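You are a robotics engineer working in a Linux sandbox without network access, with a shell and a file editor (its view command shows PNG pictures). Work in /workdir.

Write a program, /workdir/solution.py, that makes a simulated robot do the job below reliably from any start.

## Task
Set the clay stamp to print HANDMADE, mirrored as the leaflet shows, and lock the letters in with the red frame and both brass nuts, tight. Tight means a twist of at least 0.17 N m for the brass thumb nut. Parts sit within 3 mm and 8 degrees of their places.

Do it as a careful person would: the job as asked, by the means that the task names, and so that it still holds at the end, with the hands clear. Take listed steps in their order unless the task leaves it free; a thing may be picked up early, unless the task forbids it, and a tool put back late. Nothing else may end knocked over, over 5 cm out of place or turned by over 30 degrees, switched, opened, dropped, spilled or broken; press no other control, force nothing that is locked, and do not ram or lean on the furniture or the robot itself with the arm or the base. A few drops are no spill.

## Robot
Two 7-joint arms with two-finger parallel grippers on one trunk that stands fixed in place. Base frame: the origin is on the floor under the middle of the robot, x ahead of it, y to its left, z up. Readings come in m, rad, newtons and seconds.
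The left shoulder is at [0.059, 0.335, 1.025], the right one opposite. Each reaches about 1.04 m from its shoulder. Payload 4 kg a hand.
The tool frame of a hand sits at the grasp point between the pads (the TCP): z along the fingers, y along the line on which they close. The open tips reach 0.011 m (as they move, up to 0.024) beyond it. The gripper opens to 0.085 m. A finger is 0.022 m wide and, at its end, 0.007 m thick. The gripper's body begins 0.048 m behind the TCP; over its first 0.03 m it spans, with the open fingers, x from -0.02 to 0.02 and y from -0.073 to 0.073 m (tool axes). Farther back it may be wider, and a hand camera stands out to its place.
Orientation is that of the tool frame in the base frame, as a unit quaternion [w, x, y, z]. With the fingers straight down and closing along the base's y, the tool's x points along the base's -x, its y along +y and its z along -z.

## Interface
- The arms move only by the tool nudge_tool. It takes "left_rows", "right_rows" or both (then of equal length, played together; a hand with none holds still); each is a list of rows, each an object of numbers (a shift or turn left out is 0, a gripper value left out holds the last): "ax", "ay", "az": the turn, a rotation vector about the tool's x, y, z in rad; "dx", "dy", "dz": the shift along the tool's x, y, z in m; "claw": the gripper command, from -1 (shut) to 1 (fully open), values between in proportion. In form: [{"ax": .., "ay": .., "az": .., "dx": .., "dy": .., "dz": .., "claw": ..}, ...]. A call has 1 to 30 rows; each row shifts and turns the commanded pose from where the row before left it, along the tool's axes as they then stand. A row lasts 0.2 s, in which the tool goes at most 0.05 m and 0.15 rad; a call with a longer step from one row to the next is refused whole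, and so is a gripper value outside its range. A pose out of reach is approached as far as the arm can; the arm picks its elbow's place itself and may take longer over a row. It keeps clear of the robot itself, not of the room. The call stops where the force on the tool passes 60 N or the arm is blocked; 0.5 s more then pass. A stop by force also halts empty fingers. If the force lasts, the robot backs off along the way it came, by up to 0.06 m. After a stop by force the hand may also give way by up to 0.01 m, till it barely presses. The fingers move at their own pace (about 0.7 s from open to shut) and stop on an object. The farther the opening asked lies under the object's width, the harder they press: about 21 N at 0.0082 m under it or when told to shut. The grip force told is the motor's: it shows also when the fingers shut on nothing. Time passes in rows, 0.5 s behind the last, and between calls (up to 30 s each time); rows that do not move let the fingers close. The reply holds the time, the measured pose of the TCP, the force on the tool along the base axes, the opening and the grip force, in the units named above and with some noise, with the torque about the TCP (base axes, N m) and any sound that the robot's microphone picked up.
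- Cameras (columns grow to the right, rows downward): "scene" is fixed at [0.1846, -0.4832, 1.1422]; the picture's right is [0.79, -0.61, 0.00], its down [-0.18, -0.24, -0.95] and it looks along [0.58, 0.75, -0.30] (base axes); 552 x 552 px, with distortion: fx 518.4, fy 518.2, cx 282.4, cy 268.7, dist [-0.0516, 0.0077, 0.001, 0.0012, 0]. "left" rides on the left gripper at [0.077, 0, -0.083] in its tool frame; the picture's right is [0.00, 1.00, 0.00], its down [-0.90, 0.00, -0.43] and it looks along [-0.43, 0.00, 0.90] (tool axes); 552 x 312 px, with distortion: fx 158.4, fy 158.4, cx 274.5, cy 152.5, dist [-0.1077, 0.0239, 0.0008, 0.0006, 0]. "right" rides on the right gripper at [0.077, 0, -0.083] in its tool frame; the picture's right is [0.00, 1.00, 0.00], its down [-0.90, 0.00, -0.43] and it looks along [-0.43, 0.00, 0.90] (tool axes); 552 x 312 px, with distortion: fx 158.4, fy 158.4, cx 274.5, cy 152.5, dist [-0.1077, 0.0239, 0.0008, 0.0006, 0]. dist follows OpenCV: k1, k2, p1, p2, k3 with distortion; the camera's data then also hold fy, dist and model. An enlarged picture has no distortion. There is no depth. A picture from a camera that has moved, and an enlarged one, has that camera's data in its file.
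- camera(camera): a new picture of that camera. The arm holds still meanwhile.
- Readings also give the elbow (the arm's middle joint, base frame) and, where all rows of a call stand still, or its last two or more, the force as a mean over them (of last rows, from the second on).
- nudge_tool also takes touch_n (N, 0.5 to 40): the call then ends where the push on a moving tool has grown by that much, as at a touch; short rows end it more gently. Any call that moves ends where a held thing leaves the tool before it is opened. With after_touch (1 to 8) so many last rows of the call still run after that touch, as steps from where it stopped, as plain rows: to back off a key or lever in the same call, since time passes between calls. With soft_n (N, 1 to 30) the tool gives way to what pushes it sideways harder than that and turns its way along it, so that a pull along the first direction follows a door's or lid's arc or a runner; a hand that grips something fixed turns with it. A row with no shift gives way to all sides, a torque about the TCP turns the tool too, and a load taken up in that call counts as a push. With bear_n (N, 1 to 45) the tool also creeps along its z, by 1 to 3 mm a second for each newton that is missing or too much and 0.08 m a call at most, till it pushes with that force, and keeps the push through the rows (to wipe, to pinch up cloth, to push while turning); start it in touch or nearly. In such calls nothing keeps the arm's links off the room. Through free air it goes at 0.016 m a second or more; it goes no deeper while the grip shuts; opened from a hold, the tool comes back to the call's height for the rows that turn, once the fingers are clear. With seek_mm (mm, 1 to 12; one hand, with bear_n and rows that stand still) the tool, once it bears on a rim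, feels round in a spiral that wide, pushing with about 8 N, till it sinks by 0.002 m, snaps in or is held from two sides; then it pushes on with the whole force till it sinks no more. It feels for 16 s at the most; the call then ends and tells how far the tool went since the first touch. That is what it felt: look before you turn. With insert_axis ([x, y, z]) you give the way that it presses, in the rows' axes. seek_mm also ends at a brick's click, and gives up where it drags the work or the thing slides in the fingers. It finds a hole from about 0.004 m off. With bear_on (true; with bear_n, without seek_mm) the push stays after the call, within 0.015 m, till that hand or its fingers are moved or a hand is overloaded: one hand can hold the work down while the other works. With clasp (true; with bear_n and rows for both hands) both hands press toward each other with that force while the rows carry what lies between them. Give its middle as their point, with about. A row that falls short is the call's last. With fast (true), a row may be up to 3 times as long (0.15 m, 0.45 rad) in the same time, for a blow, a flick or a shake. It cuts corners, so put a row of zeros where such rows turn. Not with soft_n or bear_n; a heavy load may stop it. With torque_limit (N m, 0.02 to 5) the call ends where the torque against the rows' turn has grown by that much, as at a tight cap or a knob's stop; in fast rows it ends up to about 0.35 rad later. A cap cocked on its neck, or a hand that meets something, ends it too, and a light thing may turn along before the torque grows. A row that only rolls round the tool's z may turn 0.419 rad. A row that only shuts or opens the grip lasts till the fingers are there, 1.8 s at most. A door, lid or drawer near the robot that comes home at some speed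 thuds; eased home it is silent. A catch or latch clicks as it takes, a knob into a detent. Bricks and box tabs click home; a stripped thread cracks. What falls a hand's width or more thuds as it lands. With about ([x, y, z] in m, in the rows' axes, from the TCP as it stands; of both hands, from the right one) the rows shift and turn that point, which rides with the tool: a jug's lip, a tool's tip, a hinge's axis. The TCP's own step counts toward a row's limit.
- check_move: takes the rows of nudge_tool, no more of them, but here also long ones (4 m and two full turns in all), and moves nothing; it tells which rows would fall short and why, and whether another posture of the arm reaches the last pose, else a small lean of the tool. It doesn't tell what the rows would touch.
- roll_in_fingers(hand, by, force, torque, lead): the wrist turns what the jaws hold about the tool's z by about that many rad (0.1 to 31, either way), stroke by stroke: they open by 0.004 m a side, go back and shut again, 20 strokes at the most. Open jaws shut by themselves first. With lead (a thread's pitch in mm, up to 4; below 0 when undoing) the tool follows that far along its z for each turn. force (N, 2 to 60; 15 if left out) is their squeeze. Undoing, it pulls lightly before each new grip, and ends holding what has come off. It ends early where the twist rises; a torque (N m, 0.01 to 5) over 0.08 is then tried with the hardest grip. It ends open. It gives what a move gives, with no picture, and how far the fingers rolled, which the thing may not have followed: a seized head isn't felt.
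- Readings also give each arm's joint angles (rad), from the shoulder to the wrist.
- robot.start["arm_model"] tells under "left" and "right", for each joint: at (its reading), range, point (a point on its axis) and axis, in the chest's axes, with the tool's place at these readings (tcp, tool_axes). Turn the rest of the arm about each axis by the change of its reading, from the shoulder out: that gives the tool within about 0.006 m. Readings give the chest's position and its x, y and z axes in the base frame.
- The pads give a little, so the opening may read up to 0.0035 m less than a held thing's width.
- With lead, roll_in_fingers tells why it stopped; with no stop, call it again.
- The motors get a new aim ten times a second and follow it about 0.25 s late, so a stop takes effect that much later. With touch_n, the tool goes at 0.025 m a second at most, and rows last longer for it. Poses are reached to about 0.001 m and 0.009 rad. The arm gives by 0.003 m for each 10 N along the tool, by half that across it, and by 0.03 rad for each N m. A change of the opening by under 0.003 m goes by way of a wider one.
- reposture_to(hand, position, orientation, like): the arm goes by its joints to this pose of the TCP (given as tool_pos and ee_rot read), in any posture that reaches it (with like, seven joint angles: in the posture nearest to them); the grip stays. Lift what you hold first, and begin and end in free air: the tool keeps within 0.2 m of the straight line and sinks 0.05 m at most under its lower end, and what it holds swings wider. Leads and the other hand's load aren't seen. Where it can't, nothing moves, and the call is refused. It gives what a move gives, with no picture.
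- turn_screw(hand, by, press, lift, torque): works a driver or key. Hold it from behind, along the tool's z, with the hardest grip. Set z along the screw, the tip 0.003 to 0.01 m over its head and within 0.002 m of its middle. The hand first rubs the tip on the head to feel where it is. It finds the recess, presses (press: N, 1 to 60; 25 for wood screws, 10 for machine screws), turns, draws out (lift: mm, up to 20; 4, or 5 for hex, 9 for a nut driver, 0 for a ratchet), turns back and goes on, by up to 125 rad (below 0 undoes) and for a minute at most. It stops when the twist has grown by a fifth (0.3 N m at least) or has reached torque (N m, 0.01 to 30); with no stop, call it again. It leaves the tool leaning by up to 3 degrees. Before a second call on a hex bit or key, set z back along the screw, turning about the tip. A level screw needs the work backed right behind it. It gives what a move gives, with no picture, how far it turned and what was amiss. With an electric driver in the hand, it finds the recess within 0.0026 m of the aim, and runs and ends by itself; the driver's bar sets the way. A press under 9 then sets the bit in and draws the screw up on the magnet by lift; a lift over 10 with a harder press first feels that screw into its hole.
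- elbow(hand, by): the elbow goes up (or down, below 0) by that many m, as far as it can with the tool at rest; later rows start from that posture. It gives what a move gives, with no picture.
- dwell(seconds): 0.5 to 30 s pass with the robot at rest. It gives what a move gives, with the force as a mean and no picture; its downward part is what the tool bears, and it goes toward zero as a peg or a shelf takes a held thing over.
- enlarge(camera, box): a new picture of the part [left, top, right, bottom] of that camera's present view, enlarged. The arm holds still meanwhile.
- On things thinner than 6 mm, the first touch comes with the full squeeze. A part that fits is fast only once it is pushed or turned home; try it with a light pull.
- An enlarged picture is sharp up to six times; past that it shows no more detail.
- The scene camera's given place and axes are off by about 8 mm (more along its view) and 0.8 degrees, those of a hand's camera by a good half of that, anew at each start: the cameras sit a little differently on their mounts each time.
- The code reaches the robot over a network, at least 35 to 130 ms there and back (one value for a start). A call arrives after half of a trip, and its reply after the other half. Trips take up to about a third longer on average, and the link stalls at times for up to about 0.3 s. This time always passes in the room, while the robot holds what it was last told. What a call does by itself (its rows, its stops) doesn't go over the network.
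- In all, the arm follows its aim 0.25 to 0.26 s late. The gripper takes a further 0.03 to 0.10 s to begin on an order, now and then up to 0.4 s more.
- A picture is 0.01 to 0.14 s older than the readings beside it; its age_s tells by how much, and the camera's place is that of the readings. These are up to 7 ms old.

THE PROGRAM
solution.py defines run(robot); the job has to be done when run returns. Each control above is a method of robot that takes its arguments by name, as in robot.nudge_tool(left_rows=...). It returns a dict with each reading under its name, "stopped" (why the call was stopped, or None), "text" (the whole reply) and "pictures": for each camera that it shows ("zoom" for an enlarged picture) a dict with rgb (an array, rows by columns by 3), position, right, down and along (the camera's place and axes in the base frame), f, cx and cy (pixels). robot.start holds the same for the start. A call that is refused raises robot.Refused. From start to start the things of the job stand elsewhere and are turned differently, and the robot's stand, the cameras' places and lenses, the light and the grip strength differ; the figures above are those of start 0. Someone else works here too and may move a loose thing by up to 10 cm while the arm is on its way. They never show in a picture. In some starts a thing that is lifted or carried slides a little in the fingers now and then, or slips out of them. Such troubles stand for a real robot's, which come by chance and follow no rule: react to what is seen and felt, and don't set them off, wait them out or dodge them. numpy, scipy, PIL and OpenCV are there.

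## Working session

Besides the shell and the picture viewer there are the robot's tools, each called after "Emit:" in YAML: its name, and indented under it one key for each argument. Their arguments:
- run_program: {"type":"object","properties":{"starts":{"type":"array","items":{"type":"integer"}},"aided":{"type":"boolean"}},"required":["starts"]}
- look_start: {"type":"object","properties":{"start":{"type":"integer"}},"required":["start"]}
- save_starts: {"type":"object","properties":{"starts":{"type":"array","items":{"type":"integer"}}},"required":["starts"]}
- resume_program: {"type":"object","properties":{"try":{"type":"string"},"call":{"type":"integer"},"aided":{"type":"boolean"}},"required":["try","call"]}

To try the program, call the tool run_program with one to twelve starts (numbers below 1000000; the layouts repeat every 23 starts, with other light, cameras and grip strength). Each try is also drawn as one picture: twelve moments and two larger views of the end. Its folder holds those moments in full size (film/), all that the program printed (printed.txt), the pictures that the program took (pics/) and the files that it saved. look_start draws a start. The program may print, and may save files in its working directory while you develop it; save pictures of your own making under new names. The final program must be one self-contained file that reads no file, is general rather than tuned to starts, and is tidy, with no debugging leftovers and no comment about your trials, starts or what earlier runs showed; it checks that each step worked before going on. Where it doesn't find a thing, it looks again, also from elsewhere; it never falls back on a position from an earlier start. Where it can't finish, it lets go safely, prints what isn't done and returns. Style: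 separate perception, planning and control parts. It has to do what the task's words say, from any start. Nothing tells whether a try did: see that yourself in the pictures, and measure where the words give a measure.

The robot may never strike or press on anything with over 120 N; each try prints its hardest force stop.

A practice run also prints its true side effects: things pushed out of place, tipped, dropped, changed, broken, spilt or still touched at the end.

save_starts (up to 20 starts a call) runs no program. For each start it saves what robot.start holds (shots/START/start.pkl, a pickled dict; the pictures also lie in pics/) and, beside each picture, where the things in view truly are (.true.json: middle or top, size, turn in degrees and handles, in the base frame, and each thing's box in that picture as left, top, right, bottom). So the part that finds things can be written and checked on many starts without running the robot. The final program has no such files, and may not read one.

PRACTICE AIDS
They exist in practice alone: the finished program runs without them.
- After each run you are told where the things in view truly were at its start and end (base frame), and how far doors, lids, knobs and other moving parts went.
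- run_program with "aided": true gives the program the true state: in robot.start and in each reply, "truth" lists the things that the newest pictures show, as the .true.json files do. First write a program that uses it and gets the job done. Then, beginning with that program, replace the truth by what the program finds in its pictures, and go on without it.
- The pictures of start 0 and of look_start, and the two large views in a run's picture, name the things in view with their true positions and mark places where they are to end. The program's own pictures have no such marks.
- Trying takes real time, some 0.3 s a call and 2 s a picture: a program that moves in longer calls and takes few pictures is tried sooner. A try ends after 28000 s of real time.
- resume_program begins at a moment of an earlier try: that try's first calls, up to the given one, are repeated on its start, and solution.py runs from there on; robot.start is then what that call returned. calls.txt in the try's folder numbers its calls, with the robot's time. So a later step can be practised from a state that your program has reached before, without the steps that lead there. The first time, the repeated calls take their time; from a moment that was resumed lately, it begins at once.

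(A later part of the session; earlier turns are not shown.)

```bash
cd /workdir && cat src/b_perception.py
```

```text
# ---------------------------------------------------------------- perception: models

class Outline(namedtuple("Outline", "points normals wall channel face", defaults=[0])):
    """Points on a part's top edge, their outward normals, how far a wall of the same colour
    hangs below them, and the colour channel in which the part stands out.

    With a face of 1 or -1 it can be seen only from the part's top or bottom."""

    def seen_from(self, eye, p):
        """Points, normals and tangents where the eye sees the part end: at the foot of walls that face it."""
        points, normals = apply(p, self.points), self.normals @ p[:3, :3].T
        if self.face:
            shown = self.face * unit(eye - points) @ p[:3, 2] > 0.35
            points, normals = points[shown], normals[shown]
        facing = ((eye - points) * normals).sum(1) > 0
        return points - np.outer(facing * self.wall, p[:3, 2]), normals, np.cross(p[:3, 2], normals)


class Solid(namedtuple("Solid", "pieces covers marks channel middle attitudes grips")):
    """A part that may lie any way up: the corners of its convex pieces and of those in another
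    colour, outlines on its faces, its colour channel, the middle of where it is gripped, and the
    turns from upright at which to look for it. Its grips are turns about its z, each with the
    width across y there and the height above its underside that the fingers have to keep."""

    def seen_from(self, eye, p):
        """Points, normals and tangents of its contour."""
        rims = []
        for piece in self.pieces + self.covers:
            rays = apply(p, piece) - eye
            rays = rays[cv2.convexHull(np.float32(rays[:, :2] / rays[:, 2:]), returnPoints=False).ravel()]
            sides = np.roll(rays, -1, axis=0) - rays
            rims.append((rays, sides, unit(np.cross(rays, sides))))
        found = []
        for rays, sides, normals in rims[:len(self.pieces)]:
            counts = np.round(np.linalg.norm(sides, axis=1) / (1.5 * MM)).astype(int)
            side = np.repeat(np.arange(len(rays)), counts)
            along = (np.arange(len(side)) - (np.cumsum(counts) - counts)[side] + 0.5) / counts[side]
            points = rays[side] + along[:, None] * sides[side]
            free = np.all([((points + 0.7 * MM * normals[side]) @ rim[2].T > 0).any(1) for rim in rims], axis=0)
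            found.append((eye + points[free], normals[side][free], unit(sides[side][free])))
        return tuple(map(np.concatenate, zip(*found)))

    def lowest(self, p):
        return apply(p, np.concatenate(self.pieces + self.covers))[:, 2].min()

    def resting(self, attitude):
        """Its pose when it lies on a floor at the origin."""
        p = pose(rotation=attitude) @ pose(-self.middle)
        return raised(p, -self.lowest(p))

    def model_from_above(self, p):
        seen = [(*part.seen_from(0.2 * UP, p)[:2], part.channel) for part in [self, *self.marks]]
        return [Outline(points, unit(normals * [1, 1, 0]), 0, channel) for points, normals, channel in seen if len(points)]


Box = namedtuple("Box", "pose half")
Block = namedtuple("Block", "letter pose")


def rectangle(middle, size, height, wall, channel, hole=False, spacing=2 * MM):
    points, normals = [], []
    for axis in (0, 1):
        length = size[1 - axis] - 2 * spacing
        for along in np.linspace(-length / 2, length / 2, int(length / spacing) + 1):
            for side in (-1, 1):
                normal = side * np.eye(3)[axis]
                points.append(np.r_[middle, height] + normal * size[axis] / 2 + along * np.eye(3)[1 - axis])
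                normals.append(-normal if hole else normal)
    return Outline(np.array(points), np.array(normals), wall, channel)


def circle(middle, radius, height, wall, channel, hole=False, count=32):
    angles = np.linspace(0, 2 * np.pi, count, endpoint=False)
    normals = np.c_[np.cos(angles), np.sin(angles), np.zeros(count)]
    return Outline(np.r_[middle, height] + radius * normals, -normals if hole else normals, wall, channel)


def strokes(letter):
    mirrored = [(np.array(line, float) - 0.5) * GLYPH_SIZE * [-1, 1] for line in FONT[letter]]
    return [(a, b) for line in mirrored for a, b in zip(line, line[1:])]


def distance_to_strokes(letter, points):
    distances = []
    for a, b in strokes(letter):
        along = np.clip((points - a) @ (b - a) / ((b - a) @ (b - a)), 0, 1)
        distances.append(np.linalg.norm(points - a - along[..., None] * (b - a), axis=-1))
    return np.min(distances, axis=0)


@lru_cache(None)
def glyph_model(letter):
    spine, normals = [], []
    for a, b in strokes(letter):
        length = np.linalg.norm(b - a)
        along = (b - a) / length
        across = np.array([along[1], -along[0]])
        for t in np.linspace(0, 1, int(length / MM) + 1):
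            spine += [a + t * (b - a)] * 2
            normals += [across, -across]
        spine += [a, b]
        normals += [-along, along]
    spine, normals = np.array(spine), np.array(normals)
    clear = distance_to_strokes(letter, spine + normals * (STROKE_RADIUS + 1.2 * MM)) > STROKE_RADIUS + 1.1 * MM
    edge, flat = (spine + normals * STROKE_RADIUS)[clear], np.zeros(clear.sum())
    return [Outline(np.c_[edge, flat + BLOCK_HEIGHT], np.c_[normals[clear], flat], GLYPH_RELIEF, "dark")]


def pocket_pose(index):
    """Where a block stands in the holder; the first one is on the right."""
    along = ((len(WORD) - 1) / 2 - index) * POCKET_PITCH
    return pose([along, 0, HOLDER_SIZE[2] - POCKET_SIZE[2]])


def pockets_model(indices):
    return [rectangle(pocket_pose(i)[:2, 3], POCKET_SIZE, HOLDER_SIZE[2], 0, "light", hole=True) for i in indices]


def moved_model(model, p):
    return [o._replace(points=apply(p, o.points), normals=o.normals @ p[:3, :3].T) for o in model]


def holder_model(filled, indices=range(len(WORD))):
    """The holder's pockets, of which so many hold their letter."""
    letters = [o for i in indices if i < filled for o in moved_model(glyph_model(WORD[i]), pocket_pose(i))]
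    return letters + pockets_model([i for i in indices if i >= filled])


def holder_sides_model():
    return [rectangle([0, 0], HOLDER_SIZE, HOLDER_SIZE[2], 0, "light")]


def frame_model():
    top = FRAME_SIZE[2]
    holes = [circle([side * STUD_OFFSET, 0], FRAME_HOLE_RADIUS, top, top, "red", True, 12) for side in (-1, 1)]
    return [rectangle([0, 0], FRAME_SIZE, top, top, "red", spacing=3 * MM),
            rectangle([0, 0], WINDOW_SIZE, top, top, "red", hole=True, spacing=3 * MM)] + holes


def nut_model():
    return [circle([0, 0], NUT_RADIUS - 0.4 * MM, NUT_HEIGHT, NUT_HEIGHT, "yellow", count=48),
            circle([0, 0], STUD_RADIUS, NUT_HEIGHT, 0, "yellow", hole=True, count=24)]


def tray_model():
    return [rectangle([0, 0], TRAY_SIZE, TRAY_SIZE[2] - 2 * MM, TRAY_SIZE[2] - 2 * MM, "yellow", spacing=8 * MM)]


def prism(corners, bottom, top):
    return np.array([(x, y, z) for x, y in corners for z in (bottom, top)])


@lru_cache(None)
def block_solid():
    corners, top = np.array([(-1, -1), (-1, 1), (1, 1), (1, -1)]) / 2, BLOCK_HEIGHT - GLYPH_RELIEF
    pieces = [prism(corners * [BLOCK_WIDTH, FOOT_DEPTH], 0, FOOT_HEIGHT), prism(corners * [BLOCK_WIDTH, BODY_DEPTH], 0, top)]
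    glyph = prism(corners * (GLYPH_SIZE + 2 * STROKE_RADIUS), top, BLOCK_HEIGHT)
    attitudes = [turn(y=tilt * DEG) @ turn(z=spin) for tilt in [90, *range(0, 181, 20)] for spin in (0, np.pi / 2)]
    grips = [(spin * DEG, BODY_DEPTH, FOOT_HEIGHT + MM) for spin in (0, 180)] + [(spin * DEG, BLOCK_WIDTH, -np.inf) for spin in (90, 270)]
    return Solid(pieces, [glyph], [], "pale", 19 * MM * UP, attitudes, grips)


@lru_cache(None)
def nut_solid():
    corners = circle([0, 0], 1, 0, 0, None, count=24).points[:, :2]
    pieces = [prism(corners * COLLAR_RADIUS, 0, NUT_HEIGHT), prism(corners * (NUT_RADIUS - 0.3 * MM), COLLAR_HEIGHT, NUT_HEIGHT)]
    marks = [circle([0, 0], STUD_RADIUS, height, 0, "yellow", hole=True, count=24)._replace(face=face)
             for height, face in ((NUT_HEIGHT, 1), (0, -1))]
    attitudes = [turn(y=tilt * DEG) for tilt in (0, 90, 180, 25, 45, 65, 115, 135, 155)]
    grips = [(spin * DEG, 2 * NUT_RADIUS, -np.inf) for spin in range(0, 360, 15)]
    return Solid(pieces, [], marks, "yellow", (COLLAR_HEIGHT + NUT_HEIGHT) / 2 * UP, attitudes, grips)


def block_box(p):
    return Box(p @ pose([0, 0, BLOCK_HEIGHT / 2]), np.array([BLOCK_WIDTH, FOOT_DEPTH, BLOCK_HEIGHT]) / 2 + 0.3 * MM)


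def gripper_boxes(tip, opening):
    boxes = [Box(tip @ pose([0, 0, -0.095]), np.array([0.04, 0.075, 0.02]))]
    for side in (-1, 1):
        boxes.append(Box(tip @ pose([0, side * (opening / 2 + 0.005), -0.024]), np.array([0.0115, 0.0048, 0.0245])))
        boxes.append(Box(tip @ pose([0, side * (opening / 2 + 0.022), -0.056]), np.array([0.018, 0.021, 0.03])))
    return boxes


def hidden(eye, points, boxes):
    """Which points have one of the boxes between them and the eye."""
    result = np.zeros(points.shape[:-1], bool)
    for box in boxes:
        into = inverse(box.pose)
        start = apply(into, eye)
        rays = apply(into, points) - start + 1e-12
        a, b = (-box.half - start) / rays, (box.half - start) / rays
        enter, leave = np.minimum(a, b).max(-1), np.maximum(a, b).min(-1)
        result |= (enter < leave) & (enter < 1) & (leave > 0)
    return result


# ---------------------------------------------------------------- perception: pictures

def told_pose(picture):
    axes = np.column_stack([picture["right"], picture["down"], picture["along"]])
    return pose(picture["position"], Rotation.from_matrix(axes).as_matrix())


class View:
    """An enlarged picture with the pose of the camera that took it."""

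    def __init__(self, picture, blockers, mount_error, white):
        self.told = told_pose(picture)
        self.camera = self.told @ mount_error
        self.f, self.centre = picture["f"], np.array([picture["cx"], picture["cy"]])
        self.blockers = blockers
        r, g, b = np.moveaxis(picture["rgb"].astype(np.float32) / white.astype(np.float32), 2, 0)
        light = np.log((r + g) / 2 + 0.15)
        self.channels = {"bright": r, "pale": np.log(b + 0.15), "light": light, "dark": -light,
                         "red": r - 1.6 * g + 0.6 * b, "yellow": (r + g) / 2 - b,
                         "brass": 1.5 * (g - b) / (r + 0.1) * (r > g),
                         "cream": g * np.clip(1 - np.abs((r - b) / (r + b + 0.1) - 0.045) / 0.06, 0, 1)}
        self.size = np.array(light.shape[::-1])

    @property
    def eye(self):
        return place_of(self.camera)

    def project(self, points, camera=None):
        local = apply(inverse(self.camera if camera is None else camera), points)
        return self.f * local[..., :2] / np.maximum(local[..., 2:], 1e-6) + self.centre

    def sees(self, points, blockers=()):
        pixels = self.project(points)
        inside = ((pixels > 2) & (pixels < self.size - 3)).all(-1)
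        return inside & ~hidden(self.eye, points, list(self.blockers) + list(blockers))

    def pixels_per_metre(self, point):
        return self.f / max(apply(inverse(self.camera), point)[2], 1e-3)

    def sample(self, channel, pixels, blur=0.0):
        image = self.channels[channel]
        if blur > 0.3:
            image = cv2.GaussianBlur(image, (0, 0), blur)
        return cv2.remap(image, pixels.astype(np.float32), None, cv2.INTER_LINEAR, borderMode=cv2.BORDER_REPLICATE)

    def flatten(self, channel, plane, half, cell):
        """The picture redrawn on a plane, rows along its y; and which cells are in sight."""
        x, y = (np.arange(-n, n + 1) * cell for n in np.ceil(np.asarray(half) / cell))
        points = apply(plane, np.stack(np.broadcast_arrays(x[None], y[:, None], 0.0), -1))
        blur = 0.4 * cell * self.pixels_per_metre(place_of(plane))
        coarse = self.sees(points[::3, ::3])
        seen = np.repeat(np.repeat(coarse, 3, 0), 3, 1)[:len(y), :len(x)]
        return self.sample(channel, self.project(points), blur), seen


def white_of(picture):
    """The colour of the table, which fills most of a wide view."""
    pixels = picture["rgb"].reshape(-1, 3).astype(float)
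    pale = pixels[pixels.min(1) > 0.55 * pixels.max(1)]
    return np.median(pale[pale.sum(1) > np.percentile(pale.sum(1), 30)], axis=0)


def spot(view, model, guess, span, cell, yaws=(0.0,), count=1):
    """The poses in the plane of the guess at which the model's edges best match the picture."""
    extent = max(np.linalg.norm(o.points[:, :2], axis=1).max() for o in model)
    margin = int(np.ceil(extent / cell)) + 2
    steps = np.ceil(np.broadcast_to(span, 2) / cell)
    layers = {}
    for outline in model:
        layers.setdefault((outline.channel, round(outline.points[0, 2], 4)), []).append(outline)
    slopes = {}
    for channel, height in layers:
        image, seen = view.flatten(channel, guess @ pose([0, 0, height]), (steps + margin - 0.5) * cell, cell)
        falling = -np.dstack([ndimage.gaussian_filter(image, 0.8, order=order) for order in ((0, 1), (1, 0))])
        strength = np.hypot(np.linalg.norm(falling, axis=2), 0.03)
        slopes[channel, height] = (falling * (seen / strength)[..., None]).astype(np.float32)
    eye, total = apply(inverse(guess), view.eye), sum(len(o.points) for o in model)
    best, best_yaw = -np.inf, 0.0
    for yaw in yaws:
        score = 0
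        for key, outlines in layers.items():
            template = np.zeros((2 * margin + 1, 2 * margin + 1, 2), np.float32)
            for outline in outlines:
                points, normals, _ = outline.seen_from(eye, level_pose([0, 0, 0], yaw))
                flat = eye[:2] + (points[:, :2] - eye[:2]) * (eye[2] - key[1]) / (eye[2] - points[:, 2:])
                columns, rows = np.clip(np.round(flat / cell).astype(int) + margin, 0, 2 * margin).T
                np.add.at(template, (rows, columns), normals[:, :2] / total)
            score = score + cv2.matchTemplate(slopes[key], template, cv2.TM_CCORR)
        best_yaw, best = np.where(score > best, yaw, best_yaw), np.maximum(score, best)
    peaks = np.argwhere(best == ndimage.maximum_filter(best, int(0.01 / cell) | 1))
    peaks = sorted(peaks, key=lambda rc: -best[tuple(rc)])[:count]
    return [(float(best[r, c]), guess @ level_pose([*((np.array([c, r]) - steps) * cell), 0], best_yaw[r, c]))
            for r, c in peaks]


def patches(view, channel, plane, half):
    """The middles of the patches of a colour that are as large as a block or a nut, the clearest first."""
    cell, found = 1.5 * MM, []
    image, seen = view.flatten(channel, plane, half, cell)
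    image = cv2.morphologyEx(image * seen, cv2.MORPH_OPEN, cv2.getStructuringElement(cv2.MORPH_ELLIPSE, (5, 5)))
    for threshold in (0.9, 0.8, 0.7):
        _, _, stats, middles = cv2.connectedComponentsWithStats(np.uint8(image > threshold))
        for (_, _, columns, rows, area), middle in zip(stats[1:], middles[1:]):
            place = apply(plane, [*(middle - (np.array(image.shape[::-1]) - 1) / 2) * cell, 0])
            compact = area * cell ** 2 > (13 * MM) ** 2 and max(columns, rows) * cell < 0.05
            if compact and all(flat_distance(place, other) > 15 * MM for other in found):
                found.append(place)
    return found


Edges = namedtuple("Edges", "slopes gaps strong pixel")


def edges_near(view, outline, p, radius, blockers):
    """For each point of the outline in sight, the gap to the nearest edge in the picture
    and how that gap changes as the part moves."""
    points, normals, tangents = outline.seen_from(view.eye, p)
    seen = view.sees(points + normals * 0.7 * MM, blockers) & view.sees(points - normals * 0.3 * MM, blockers)
    if not seen.any():
        return None
    points, normals = points[seen], normals[seen]
    pixels, tiny = view.project(points), 1e-5
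    scale = view.pixels_per_metre(points.mean(0))
    along = unit(view.project(points + tangents[seen] * tiny) - pixels)
    out = along[:, ::-1] * [1, -1]
    out *= np.sign(((view.project(points + normals * tiny) - pixels) * out).sum(1))[:, None]

    reach = max(radius * scale, 1.5)
    offsets = np.linspace(-1.5 * reach, 1.5 * reach, 61)
    spacing, blur = offsets[1] - offsets[0], max(0.7, reach / 8)
    lines = pixels[:, None] + offsets[None, :, None] * out[:, None]
    profile = sum(view.sample(outline.channel, lines + side * along[:, None]) for side in (-1, 0, 1)) / 3
    fall = -ndimage.gaussian_filter1d(profile, blur / spacing, axis=1, order=1, mode="nearest") / spacing
    peak = np.clip((fall * np.exp(-0.5 * (offsets / reach) ** 2)).argmax(1), 2, len(offsets) - 3)
    rows = np.arange(len(peak))
    peak = np.clip(peak + np.argmax([fall[rows, peak + k] for k in (-1, 0, 1)], axis=0) - 1, 1, len(offsets) - 2)
    a, b, c = (fall[rows, peak + k] for k in (-1, 0, 1))
    gaps = offsets[peak] + spacing * np.clip(0.5 * (a - c) / np.minimum(a - 2 * b + c, -1e-9), -1, 1)

    local = apply(inverse(p), points)
    slopes = [((view.project(apply(p @ small_motion(twist), local)) - pixels) * out).sum(1) / tiny
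              for twist in np.eye(6) * tiny]
    return Edges(np.array(slopes).T / scale, gaps / scale, b * blur * 2.5 > 0.04, np.full(len(gaps), 1 / scale))


Fit = namedtuple("Fit", "pose agreement count")

# How far a fit may leave its guess: shifts along x, y, z and turns about them.
UNTURNED = np.array([0.02, 0.02, 0, 0, 0, 0])
LYING_FLAT = np.array([0.02, 0.02, 0, 0, 0, 0.3])
AT_ANY_HEIGHT = np.array([0.02, 0.02, 0.02, 0, 0, 0.3])
FLOATING = np.array([0.02, 0.02, 0.02, 0, 0, 0])
ANYHOW = np.array([0.02, 0.02, 0.02, 0.3, 0.3, 0.3])


def refine(views, model, guess, freedom, radius, blockers=()):
    """Moves the model until its edges lie on those in the pictures."""
    p, free, travelled = guess, freedom > 0, np.zeros(6)
    for reach in np.maximum(radius * np.array([1, 1, 0.7, 0.5, 0.35, 0.25, 0.25]), 0.4 * MM):
        found = [edges_near(view, outline, p, reach, blockers) for view in views for outline in model]
        found = [edges for edges in found if edges is not None]
        if not found:
            return Fit(p, 0.0, 0)
        slopes, gaps, strong, pixel = map(np.concatenate, zip(*found))
        slopes, step, prior = slopes[:, free], np.zeros(free.sum()), 1 / freedom[free] ** 2
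        noise = np.maximum(0.5 * pixel, 0.12 * MM)
        for tolerance in (reach, reach / 2, reach / 4):
            weights = strong / (1 + ((gaps - slopes @ step) / np.maximum(tolerance, noise)) ** 2) / noise ** 2
            normal = slopes.T @ (slopes * weights[:, None]) + np.diag(prior)
            step = np.linalg.solve(normal, slopes.T @ (weights * gaps) - prior * travelled[free])
        twist = np.zeros(6)
        twist[free] = step
        p, travelled = p @ small_motion(twist), travelled + twist
    agreeing = strong & (np.abs(gaps - slopes @ step) < np.maximum(0.8 * pixel, 0.35 * MM))
    return Fit(p, float(agreeing.mean()), int(agreeing.sum()))


def fit_solid(solid, views, place):
    """The fit of a part that lies on a floor near the place; the first view is from straight above."""
    def merit(fit):
        return fit.count * (2 - 1 / max(fit.agreement, 0.01)) if fit.count else -np.inf

    model, guesses = [solid, *solid.marks], []
    for attitude in solid.attitudes:
        rest = solid.resting(attitude)
        for yaws in np.arange(0, 360, 10).reshape(2, -1) * DEG:
            (score, p), = spot(views[0], solid.model_from_above(rest), pose(place), 12 * MM, 0.8 * MM, yaws)
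            guesses.append((score, p @ rest))
    guesses.sort(key=lambda guess: -guess[0])
    fits = [refine(views, model, raised(p, height), ANYHOW, 3 * MM) for _, p in guesses[:20] for height in (0, 6 * MM)]
    return max((refine(views, model, fit.pose, ANYHOW, 1.5 * MM) for fit in sorted(fits, key=merit)[-5:]), key=merit)


def fit_nut(views, place):
    """Like fit_solid. The contour hardly tells which face is up, but the top is plain and the collar is not."""
    solid = nut_solid()
    fit = fit_solid(solid, views, place)
    face = max(apply(fit.pose, [0 * UP, NUT_HEIGHT * UP]), key=lambda point: point[2])
    rings = np.array([face + circle([0, 0], radius, 0, 0, None).points for radius in np.arange(6, 9.1, 0.25) * MM])
    plain = np.median(np.ptp(views[0].sample("light", views[0].project(rings), blur=0.8), axis=0)) < 0.055
    if abs(fit.pose[2, 2]) > 0.4 and plain != (fit.pose[2, 2] > 0):
        over = pose(solid.middle, turn(y=np.pi)) @ pose(-solid.middle)
        fit = refine(views, [solid, *solid.marks], fit.pose @ over, ANYHOW, 2 * MM)
    return fit


GLYPH_CELL, GLYPH_CELLS = 0.6 * MM, 19


@lru_cache(None)
def glyph_templates():
    """Each letter at each turn, drawn about its centre of area, and the block's face as a mask."""
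    steps = np.arange(-GLYPH_CELLS, GLYPH_CELLS + 1) * GLYPH_CELL
    grid = np.stack(np.meshgrid(steps, steps), -1).reshape(-1, 2)
    labels, images, masks = [], [], []
    for letter in FONT:
        middle = grid[distance_to_strokes(letter, grid) < STROKE_RADIUS].mean(0)
        for yaw in np.arange(-180, 180, 6) * DEG:
            points = grid @ turn(z=yaw)[:2, :2] + middle
            mask = (np.abs(points) < [BLOCK_WIDTH / 2 - 0.4 * MM, BODY_DEPTH / 2 - 0.4 * MM]).all(1)
            image = np.clip((STROKE_RADIUS + 0.2 * MM - distance_to_strokes(letter, points)) / (1.4 * MM) + 0.5, 0, 1)
            image = (image - image[mask].mean()) * mask
            labels.append((letter, yaw, middle))
            images.append(image / np.linalg.norm(image))
            masks.append(mask)
    return labels, np.array(images), np.array(masks, float)


def dark_on_pale(view, letter, p):
    """How much paler the block's face is than the letter's strokes."""
    points, normals, _ = glyph_model(letter)[0].seen_from(view.eye, p)
    face = view.sample("pale", view.project(points + normals * 0.9 * MM)[None])
    ink = view.sample("pale", view.project(points - normals * STROKE_RADIUS)[None])
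    return np.median(face) - np.median(ink)


def read_glyph(view, shadings, pixel, position, floor):
    """The block that best explains the patch of ink about a pixel, if one does."""
    labels, templates, masks = glyph_templates()
    shifts = np.array([(x, y) for x in range(-2, 3) for y in range(-2, 3)]) * 1.1
    patches = np.array([cv2.getRectSubPix(image, (2 * GLYPH_CELLS + 1,) * 2, tuple(pixel + shift)).ravel()
                        for image in shadings for shift in shifts]).T
    spread = masks @ patches ** 2 - (masks @ patches) ** 2 / masks.sum(1, keepdims=True)
    scores = templates @ patches / np.sqrt(np.maximum(spread, 1e-6))
    candidates = {}
    for index in np.argsort(-scores.max(1))[:40]:
        letter, yaw, middle = labels[index]
        if letter in candidates or scores[index].max() < max(0.74, scores.max() - 0.06):
            continue
        place = position + shifts[scores[index].argmax() % len(shifts)] * GLYPH_CELL - turn(z=yaw)[:2, :2] @ middle
        fit = refine([view], glyph_model(letter), level_pose([*place, floor], yaw), LYING_FLAT, 1.3 * MM)
        sound = fit.count > 0.6 * len(glyph_model(letter)[0].points) and dark_on_pale(view, letter, fit.pose) > 0.25
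        candidates[letter] = (sound * (scores[index].max() + 0.3 * fit.agreement), Block(letter, fit.pose))
    merit, block = max(candidates.values(), key=lambda c: c[0], default=(0, None))
    return block if merit > 0 else None


def read_blocks(view, middle, half, floor):
    """The upright blocks in a stretch of the picture, taken to stand at the floor's height."""
    plane = pose([middle[0], middle[1], floor + BLOCK_HEIGHT - GLYPH_RELIEF / 2])
    bright, seen = view.flatten("bright", plane, half, GLYPH_CELL)
    if not seen.any():
        return []
    ink = np.clip(1 - bright / np.percentile(bright[seen], 60), 0, 1).astype(np.float32)
    shadings = (ink, -np.log(np.clip(1 - ink, 0.1, 0.6)))
    blocks = []
    for threshold in (0.35, 0.45, 0.55, 0.65):
        patches, _ = ndimage.label((ink > threshold) & seen, np.ones((3, 3)))
        for index, area in enumerate(ndimage.find_objects(patches), 1):
            size = np.array(patches[area].shape) * GLYPH_CELL
            if size.min() < 9 * MM or size.max() > 25 * MM:
                continue
            pixel = np.argwhere(patches[area] == index).mean(0)[::-1] + [area[1].start, area[0].start]
            position = middle[:2] + (pixel - (np.array(ink.shape[::-1]) - 1) / 2) * GLYPH_CELL
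            if all(flat_distance(place_of(block.pose), position) > 10 * MM for block in blocks):
                blocks += filter(None, [read_glyph(view, shadings, pixel, position, floor)])
    return blocks


def calibrate_mount(views, middle, floor, mount_error):
    """The camera's error on its mount and the height of the floor under some blocks, from many
    views of them; also the scatter that is left and the number of views that counted."""
    twist = np.r_[place_of(mount_error), rotation_vector(mount_error[:3, :3])]
    for _ in range(2):
        letters, places, sightings = [], [], []
        for view in views:
            view.camera = view.told @ small_motion(twist)
            for block in read_blocks(view, middle, (0.16, 0.16), floor):
                top = apply(block.pose, [0, 0, BLOCK_HEIGHT])
                same = [i for i, place in enumerate(places) if letters[i] == block.letter and flat_distance(place, top) < 0.025]
                if not same:
                    letters.append(block.letter)
                    places.append(top[:2])
                sightings.append((view, same[0] if same else len(places) - 1, view.project(top), view.pixels_per_metre(top)))
        if len(sightings) < len(places) + 8:
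            return mount_error, floor, np.inf, 0
        start = np.r_[twist, floor + BLOCK_HEIGHT, np.ravel(places)]

        def misses(x):
            error, tops = small_motion(x[:6]), np.c_[x[7:].reshape(-1, 2), np.full(len(places), x[6])]
            seen = [(view.project(tops[i], view.told @ error) - pixel) / scale for view, i, pixel, scale in sightings]
            return np.r_[np.ravel(seen) / MM, x[:6] * 5, x[6:] - start[6:]]

        rough = least_squares(misses, start, loss="soft_l1", f_scale=0.3, x_scale=MM)
        solved = least_squares(misses, rough.x, loss="cauchy", f_scale=0.3, x_scale=MM)
        twist, floor = solved.x[:6], solved.x[6] - BLOCK_HEIGHT
    scatter = np.median(np.abs(solved.fun[:2 * len(sightings)])) * MM
    return small_motion(twist), floor, scatter, len({id(sighting[0]) for sighting in sightings})
```

```bash
cd /workdir && cat src/e_looking.py
```

```text
# ---------------------------------------------------------------- perception: looking for things

class Lookout:
    """Moves the camera about to find and measure the things, and keeps the scene up to date."""

    PLACES = [(0.60, 0.10), (0.76, 0.10), (0.60, -0.08), (0.76, -0.08), (0.60, 0.24), (0.76, 0.24)]
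    WORK_AREA = np.array([[0.47, -0.28], [0.95, 0.40]])
    HALF_TURN = np.arange(-180, 0, 2) * DEG

    def __init__(self, hand, camera, scene, planner):
        self.hand, self.camera, self.scene, self.planner = hand, camera, scene, planner

    def go_over(self, point, height, postures=(), **options):
        """Puts the camera straight above the point, in the first posture that reaches."""
        away = self.planner.bearing(point)
        postures = [*postures, Posture(away, CAMERA_TILT), Posture(away, 40 * DEG)]
        tip = self.planner.viewpoint(point, height, self.camera.mount, postures)
        travel(self.hand, tip, self.scene.table + TRAVEL_HEIGHT, rest=2, **options)

    def wide_view(self, place, azimuth=0.0, height=0.29):
        middle = np.r_[place, self.scene.table]
        ahead = turn(z=azimuth) @ [1, 0, 0]
        self.go_over(middle - 0.02 * ahead, height, [Posture(azimuth, CAMERA_TILT)])
        return self.camera.snap([middle - 0.12 * ahead, middle + 0.18 * ahead])

    def wide_views(self, near):
        """Views of the table, nearest to a point first, then once more from other sides."""
        places = sorted(self.PLACES, key=lambda place: flat_distance(place, near))
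        for azimuth, height in ((0.0, 0.29), (-40 * DEG, 0.24)):
            for place in places:
                yield self.wide_view(place, azimuth, height)

    def field(self, view, height, extent):
        """The middle, at a height over the table, and the half size of the work area that a wide view covers."""
        low, high = np.maximum(self.WORK_AREA[0], view.eye[:2] - extent), np.minimum(self.WORK_AREA[1], view.eye[:2] + extent)
        return pose([*(low + high) / 2, self.scene.table + height]), (high - low) / 2

    def sight(self, view, model, height, cell, yaws, least, count=1):
        """The poses in a wide view at which the model fits well."""
        found = spot(view, model, *self.field(view, height, 0.28), cell, yaws, count)
        return [refine([view], model, p, LYING_FLAT, 2 * MM).pose for score, p in found if score > least]

    def sight_patches(self, view, channel):
        return patches(view, channel, *self.field(view, 0.015, 0.24))

    def views_round(self, place):
        """Close views of a place, from straight above and from two sides; and the point on the floor there."""
        views, axes = [], turn(z=self.planner.bearing(place))
        place = np.r_[place[:2], self.scene.floor_at(place)]
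        for offset in ([0, 0, 0], [-0.09, 0, 0], [-0.02, 0.1 if place[1] < 0.1 else -0.1, 0]):
            self.go_over(place + axes @ offset, 0.195, opening=FULL_OPENING)
            views.append(self.camera.snap(place + 0.01 * UP, 0.035))
        return views, place

    def search(self, name, near, find):
        for view in self.wide_views(near):
            found = find(view)
            if found:
                return found
        raise Trouble(f"the {name} is nowhere to be seen")

    def sight_tray(self, view):
        return self.sight(view, tray_model(), 0, 2 * MM, self.HALF_TURN, 0.6)

    def sight_holder(self, view):
        return self.sight(view, holder_model(self.scene.filled), 0, MM, self.HALF_TURN, 0.5)

    def sight_frame(self, view):
        for height in (REST_HEIGHT, 0, 2 * REST_HEIGHT):
            if found := self.sight(view, frame_model(), height, 1.5 * MM, self.HALF_TURN, 0.6):
                return found
        return []

    def sight_nuts(self, view):
        return [nut for nut in self.sight(view, nut_model(), 0, MM, [0.0], 0.55, count=2) if self.is_loose(place_of(nut))]

    def is_loose(self, place):
        return all(flat_distance(place, place_of(self.scene.nut_seat(side))) > 0.02 for side in self.scene.nuts_on)

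    def sight_blocks(self, view, thorough=True):
        """Notes the loose blocks in a view; in a thorough one, those that don't show are no longer there."""
        scene = self.scene
        level = scene.table + TRAY_FLOOR
        found = []
        for block in read_blocks(view, view.eye, (0.26, 0.26), level):
            top = apply(block.pose, [0, 0, BLOCK_HEIGHT])
            floor = scene.floor_at(top)
            place = top + (top - view.eye) * (floor - level) / (top - view.eye)[2]
            if all(flat_distance(place, place_of(p)) > 10 * MM for p in scene.set_blocks()):
                found.append(Block(block.letter, level_pose([*place[:2], floor], yaw_of(block.pose))))
        corners = [[x, y, BLOCK_HEIGHT] for x in (-0.012, 0.012) for y in (-0.012, 0.012)]
        scene.blocks = [block for block in scene.blocks if not (thorough and view.sees(apply(block.pose, corners)).all())]
        for block in found:
            scene.note_block(block)
        return found

    def calibrate(self):
        """Finds the camera's error on its mount and the table's height from the letters on the tray."""
        scene, camera = self.scene, self.camera
        middle = apply(scene.tray, [0, 0, TRAY_FLOOR + BLOCK_HEIGHT])
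        views = []
        for along, azimuth, lean, distance in CALIBRATION_VIEWS:
            point = middle + along * scene.tray[:3, 0]
            posture = Posture(azimuth * DEG, lean * DEG)
            eye = posture.at([0, 0, 0]) @ camera.mount
            tip = posture.at(point - distance * eye[:3, 2] - place_of(eye))
            if self.planner.reaches(tip, rise=0):
                travel(self.hand, tip, scene.table + TRAVEL_HEIGHT, rest=2, opening=FULL_OPENING)
                views.append(camera.snap(point, 0.36 * distance))
        error, floor, scatter, used = calibrate_mount(views, middle, scene.table + TRAY_FLOOR, camera.mount_error)
        if used < 5 or scatter > 0.4 * MM:
            raise Trouble("the camera could not be calibrated")
        camera.mount_error, scene.table = error, floor - TRAY_FLOOR

    def survey(self):
        """Finds the tray, calibrates over it, and then finds the rest."""
        scene = self.scene
        scene.tray, = self.search("tray", self.PLACES[0], self.sight_tray)
        self.calibrate()
        self.survey_tray()
        scene.holder, = self.search("holder", self.PLACES[1], self.survey_parts)

    def survey_tray(self):
        scene = self.scene
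        scene.tray, = self.search("tray", place_of(scene.tray), self.sight_tray)
        self.go_over(place_of(scene.tray), 0.26, [Posture(0, CAMERA_TILT)], opening=FULL_OPENING)
        for side in (-1, 1):
            self.sight_blocks(self.camera.snap(apply(scene.tray, [side * 0.055, 0, BLOCK_HEIGHT]), 0.065))

    def survey_parts(self, view):
        self.scene.nuts = self.sight_nuts(view) or self.scene.nuts
        self.scene.frame, = self.sight_frame(view) or [self.scene.frame]
        return self.sight_holder(view)

    def survey_blocks(self):
        """Looks over the holder, the tray and the table between them for loose blocks."""
        scene = self.scene
        scene.holder, = self.search("holder", place_of(scene.holder), self.sight_holder)
        self.go_over(place_of(scene.holder), 0.26, [Posture(0, CAMERA_TILT)], opening=FULL_OPENING)
        for side in (-1, 1):
            self.sight_blocks(self.camera.snap(apply(scene.holder, [side * 0.055, 0, BLOCK_HEIGHT]), 0.065))
        self.survey_tray()

    def inspect_block(self, block, postures=()):
        """The block as seen from straight above, or None if it is not there."""
        top = apply(block.pose, [0, 0, BLOCK_HEIGHT])
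        self.go_over(top, 0.155, postures, opening=0.05)
        view = self.camera.snap(top, 0.04)
        self.scene.forget_block(block)
        for seen in self.sight_blocks(view):
            if seen.letter == block.letter and flat_distance(place_of(seen.pose), top) < 8 * MM:
                return Block(seen.letter, refine([view], glyph_model(seen.letter), seen.pose, LYING_FLAT, MM).pose)
        return None

    def find_block(self, letter):
        """A loose block with the letter, freshly measured."""
        scene = self.scene

        def wanted(view=None):
            if view is not None:
                self.sight_blocks(view, thorough=False)
            return [block for block in scene.blocks if block.letter == letter]

        near = place_of(scene.tray)
        for attempt in range(4):
            block = min(wanted() or self.search(f"letter {letter}", near, wanted), key=lambda b: b.pose[1, 3])
            near = place_of(block.pose)
            facing = Posture.of(Posture(yaw_of(self.readable(block).pose)).at(near))._replace(lean=CAMERA_TILT)
            seen = self.inspect_block(block, [] if attempt % 2 else [facing])
            if seen:
                return self.readable(seen)
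        raise Trouble(f"the letter {letter} could not be made out")

    def find_fallen_block(self, near):
        """The pose of a block that has fallen over, if one is lacking and can be found."""
        scene, tried = self.scene, []
        for view in self.wide_views(near) if scene.lacks_blocks() else ():
            self.sight_blocks(view, thorough=False)
            if not scene.lacks_blocks():
                break
            known = tried + [place_of(p) for p in [block.pose for block in scene.blocks] + scene.set_blocks()]
            places = [p for p in self.sight_patches(view, "cream") if all(flat_distance(p, k) > 16 * MM for k in known)]
            for place in places[:2]:
                fit = fit_solid(block_solid(), *self.views_round(place))
                print("  fallen", place, place_of(fit.pose), round(tilt_of(fit.pose) / DEG), round(fit.agreement, 2), fit.count)  # DEV
                if fit.agreement > 0.6 and fit.count > 180:
                    return fit.pose
                tried.append(place)
        return None

    def readable(self, block):
        """A letter that reads the same upside down is taken the way that needs less turning."""
        if block.letter in SAME_UPSIDE_DOWN and abs(wrap(yaw_of(block.pose) - yaw_of(self.scene.holder))) > np.pi / 2:
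            return Block(block.letter, block.pose @ level_pose([0, 0, 0], np.pi))
        return block

    def measure_holder(self, view, index, blockers):
        """Corrects the holder's pose by the neighbours of a pocket; tells whether they were found."""
        scene = self.scene
        into = inverse(pocket_pose(index))
        neighbours = [i for i in range(len(WORD)) if 0 < abs(i - index) <= 2]
        model = moved_model(holder_model(scene.filled, neighbours), into)
        (_, rough), = spot(view, model, scene.pocket(index), 6 * MM, 0.5 * MM, np.arange(-3, 3.1) * DEG)
        fit = refine([view], model, rough, LYING_FLAT, 1.2 * MM, blockers)
        print("  holder", (1e3 * place_of(inverse(scene.pocket(index)) @ fit.pose))[:2].round(1), round(fit.agreement, 2), fit.count)  # DEV
        if fit.agreement > 0.55 and fit.count > 20:
            scene.holder = fit.pose @ into
        return fit.agreement > 0.55 and fit.count > 20

    def measure_pocket(self, view, index, blockers):
        """Corrects the holder's pose by its first empty pocket; tells whether that was found."""
        scene = self.scene
        blockers = [*blockers, *map(block_box, scene.set_blocks())]
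        model = moved_model(holder_model(index, range(max(index - 1, 0), index + 1)), inverse(pocket_pose(index)))
        (score, rough), = spot(view, model, scene.pocket(index), 6 * MM, 0.5 * MM, np.arange(-3, 3.1) * DEG)
        fit = refine([view], model[-1:], rough, LYING_FLAT, MM, blockers)
        before = refine([view], model[-1:], fit.pose @ pose([POCKET_PITCH, 0, 0]), UNTURNED, MM, blockers)
        print("  pocket", (1e3 * place_of(inverse(scene.pocket(index)) @ fit.pose))[:2].round(1), round(score, 2), round(fit.agreement, 2), fit.count, round(before.agreement, 2))  # DEV
        if score < 0.45 or fit.agreement < 0.7 or fit.count < 22 or (index == 0 and before.agreement > 0.7):
            return False
        scene.holder = fit.pose @ inverse(pocket_pose(index))
        return True

    def letter_sits(self, index):
        """Whether the right letter stands squarely in the pocket."""
        scene, model = self.scene, glyph_model(WORD[index])
        top = apply(scene.pocket(index), [0, 0, BLOCK_HEIGHT])
        self.go_over(top, 0.155, [Posture(yaw_of(scene.holder), CAMERA_TILT)], opening=0.05)
        view = self.camera.snap(top, 0.036)
        if not self.measure_holder(view, index, [block_box(scene.pocket(index))]):
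            return False
        (_, rough), = spot(view, model, scene.pocket(index), 4 * MM, 0.4 * MM)
        fit = refine([view], model, rough, LYING_FLAT, MM)
        off = inverse(scene.pocket(index)) @ fit.pose
        print("  sits", (1e3 * place_of(off))[:2].round(2), round(yaw_of(off) / DEG, 1), round(fit.agreement, 2))  # DEV
        return fit.agreement > 0.7 and np.abs(place_of(off)).max() < 2 * MM and abs(yaw_of(off)) < 6 * DEG

    def measure_row(self):
        """Measures the holder along its whole length once the letters are in; tells whether it was found."""
        scene, views = self.scene, []
        for along in (0.05, -0.05):
            point = apply(scene.holder, [along, 0, HOLDER_SIZE[2]])
            self.go_over(point, 0.18, [Posture(yaw_of(scene.holder), lean) for lean in (CAMERA_TILT, 35 * DEG)], opening=FULL_OPENING)
            views.append(self.camera.snap(point, 0.06))
        letters = holder_model(len(WORD))
        (score, rough), = spot(views[0], letters, scene.holder, 6 * MM, 0.5 * MM, np.arange(-2, 2.1, 0.5) * DEG)
        row = refine(views, letters, rough, LYING_FLAT, 1.2 * MM)
        sides = refine(views, holder_sides_model(), row.pose, LYING_FLAT, MM)
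        print("  row", round(score, 2), round(row.agreement, 2), round(sides.agreement, 2), sides.count, (1e3 * place_of(inverse(row.pose) @ sides.pose)).round(2), round(1e3 * yaw_of(inverse(row.pose) @ sides.pose), 1))  # DEV
        if row.agreement > 0.5:
            scene.holder = sides.pose if sides.agreement > 0.6 else row.pose
        return row.agreement > 0.5

    def find_row(self):
        for _ in range(3):
            if self.measure_row():
                return
            self.scene.holder, = self.search("holder", place_of(self.scene.holder), self.sight_holder)
        raise Trouble("the row of letters could not be made out")

    def inspect_frame(self, guess):
        """The frame as measured from two places, or None if it is not near the guess."""
        views = []
        for along in (-0.04, 0.04):
            self.go_over(apply(guess, [along, 0, 0]), 0.2, [Posture(0, CAMERA_TILT)], opening=FULL_OPENING)
            views.append(self.camera.snap(slab_points(guess, FRAME_SIZE), 0.012))
        fit = Fit(guess, 0.0, 0)
        for height in np.array([0, -8, 8, 16, -16, 24]) * MM:
            if fit.agreement < 0.85:
                (_, rough), = spot(views[0], frame_model(), raised(guess, height), 20 * MM, MM, np.arange(-5, 5.1) * DEG)
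                for freedom, radius in ((AT_ANY_HEIGHT, 4 * MM), (ANYHOW, 4 * MM)):
                    rough = refine(views, frame_model(), rough, freedom, radius).pose
                fit = max(fit, refine(views, frame_model(), rough, ANYHOW, 2 * MM), key=lambda f: f.count)
        print("  frame", place_of(fit.pose).round(4), (rotation_vector(fit.pose[:3, :3]) / DEG).round(2), round(tilt_of(fit.pose) / DEG, 2), round(fit.agreement, 2), fit.count)  # DEV
        return fit.pose if fit.agreement > 0.5 and fit.count > 150 else None

    def find_frame(self):
        """The frame's pose, freshly measured."""
        scene = self.scene
        for _ in range(3):
            if scene.frame is None:
                scene.frame, = self.search("frame", self.PLACES[1], self.sight_frame)
            scene.frame = self.inspect_frame(scene.frame)
            if scene.frame is not None:
                return scene.frame
        raise Trouble("the frame could not be made out")

    def frame_sits(self):
        """Whether the frame lies flat on the holder, round the letters."""
        scene, seat = self.scene, self.scene.frame_seat()
        scene.frame = self.inspect_frame(seat)
        if scene.frame is None or abs(scene.frame[2, 3] - seat[2, 3]) > 2 * MM or tilt_of(scene.frame) > DEG:
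            return False
        scene.frame = level_pose([*scene.frame[:2, 3], seat[2, 3]], yaw_of(scene.frame))
        return True

    def find_nut(self, near):
        """The pose of the loose nut nearest to a point, freshly measured; it may lie any way up."""
        scene, tried = self.scene, []
        for view in chain([None], self.wide_views(near)):
            if view is not None:
                scene.nuts = self.sight_nuts(view)
            places = sorted(map(place_of, scene.nuts), key=lambda place: flat_distance(place, near))
            for place in places + (self.sight_patches(view, "brass")[:2] if view is not None else []):
                if self.is_loose(place) and all(flat_distance(place, other) > 15 * MM for other in tried):
                    tried.append(place)
                    scene.nuts = [nut for nut in scene.nuts if flat_distance(place_of(nut), place) > 15 * MM]
                    if (nut := self.inspect_nut(place)) is not None:
                        return nut
        raise Trouble("the nut is nowhere to be seen")

    def inspect_nut(self, place):
        views, place = self.views_round(place)
        fit = fit_nut(views, place)
        print("  nut", place_of(fit.pose).round(4), round(tilt_of(fit.pose) / DEG), round(fit.agreement, 2), fit.count)  # DEV
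        if fit.agreement < 0.65 or fit.count < 120:
            return None
        if tilt_of(fit.pose) > 13 * DEG:
            return fit.pose
        place = apply(fit.pose, NUT_HEIGHT * UP) - NUT_HEIGHT * UP
        if abs(place[2] - self.scene.floor_at(place)) < 2.5 * MM:
            place[2] = self.scene.floor_at(place)
        return refine(views[:1], nut_model(), pose(place), UNTURNED, 1.5 * MM).pose

    def measure_frame_end(self, view, side, blockers):
        """Corrects the pose of the fitted frame, and so the holder's, about one of its ends."""
        scene, end = self.scene, pose([side * STUD_OFFSET, 0, 0])
        model = [o._replace(points=o.points[near], normals=o.normals[near])
                 for o in moved_model(frame_model(), inverse(end)) if (near := np.abs(o.points[:, 0]) < 0.06).any()]
        (score, rough), = spot(view, model, scene.frame @ end, 10 * MM, 0.6 * MM, np.arange(-10, 10.1, 2) * DEG)
        fit = refine([view], model, rough, LYING_FLAT, 1.5 * MM, [*blockers, *map(block_box, scene.set_blocks())])
        print("  end", (1e3 * place_of(inverse(scene.frame @ end) @ fit.pose)).round(1), round(yaw_of(fit.pose) / DEG, 2), round(score, 2), round(fit.agreement, 2), fit.count)  # DEV
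        if fit.agreement > 0.6 and fit.count > 30:
            scene.frame = fit.pose @ inverse(end)
            scene.holder = raised(scene.frame, -HOLDER_SIZE[2])
        return fit.agreement > 0.6 and fit.count > 30

    def find_stud(self, side, postures=(), hold=None):
        """Looks straight down on a stud of the framed holder and measures where it is; returns the view."""
        scene = self.scene
        for _ in range(3):
            self.go_over(place_of(scene.nut_seat(side)), 0.18, postures)
            view = self.camera.snap(place_of(scene.nut_seat(side)), 0.04)
            if self.measure_frame_end(view, side, [] if hold is None else [block_box(self.hand.tip @ hold)]):
                return view
            scene.holder, = self.search("holder", place_of(scene.holder), self.sight_holder)
            scene.frame = scene.frame_seat()
        raise Trouble("the stud could not be made out")

    def nut_on_stud(self, side):
        """The pose of the nut on a stud, or None if the stud is bare."""
        views = [self.find_stud(side)]
        seat = self.scene.nut_seat(side)
        (score, rough), = spot(views[0], nut_model(), raised(seat, 3 * MM), 3 * MM, 0.5 * MM)
        print("  stud", round(score, 2))  # DEV
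        if score < 0.4:
            return None
        back = turn(z=self.planner.bearing(place_of(seat))) @ [-0.06, 0, 0]
        self.go_over(place_of(seat) + back, 0.17)
        views.append(self.camera.snap(place_of(seat), 0.03))
        fit = refine(views, nut_model(), refine(views, nut_model(), rough, FLOATING, 3 * MM).pose, FLOATING, 1.5 * MM)
        print("  nut on stud", (1e3 * (place_of(fit.pose) - place_of(seat))).round(1), round(fit.agreement, 2))  # DEV
        return fit.pose

    def measure_held(self, model, hold, freedom):
        """The fit of a thing between the pads, with its pose given in the tip's frame."""
        points = np.concatenate([outline.points for outline in model])
        ahead = apply(hold, points)[:, 0] > -0.02
        view = self.camera.snap(apply(self.hand.tip @ hold, points[ahead]), 7 * MM)
        tip = self.camera.tip_at(view)
        (_, rough), = spot(view, model, tip @ hold, 6 * MM, 0.4 * MM, np.arange(-2, 2.1) * DEG if freedom[5] else [0.0])
        if freedom[2]:
            rough = refine([view], model, rough, freedom, 3 * MM).pose
        fit = refine([view], model, rough, freedom, MM)
        return fit._replace(pose=inverse(tip) @ fit.pose)
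```

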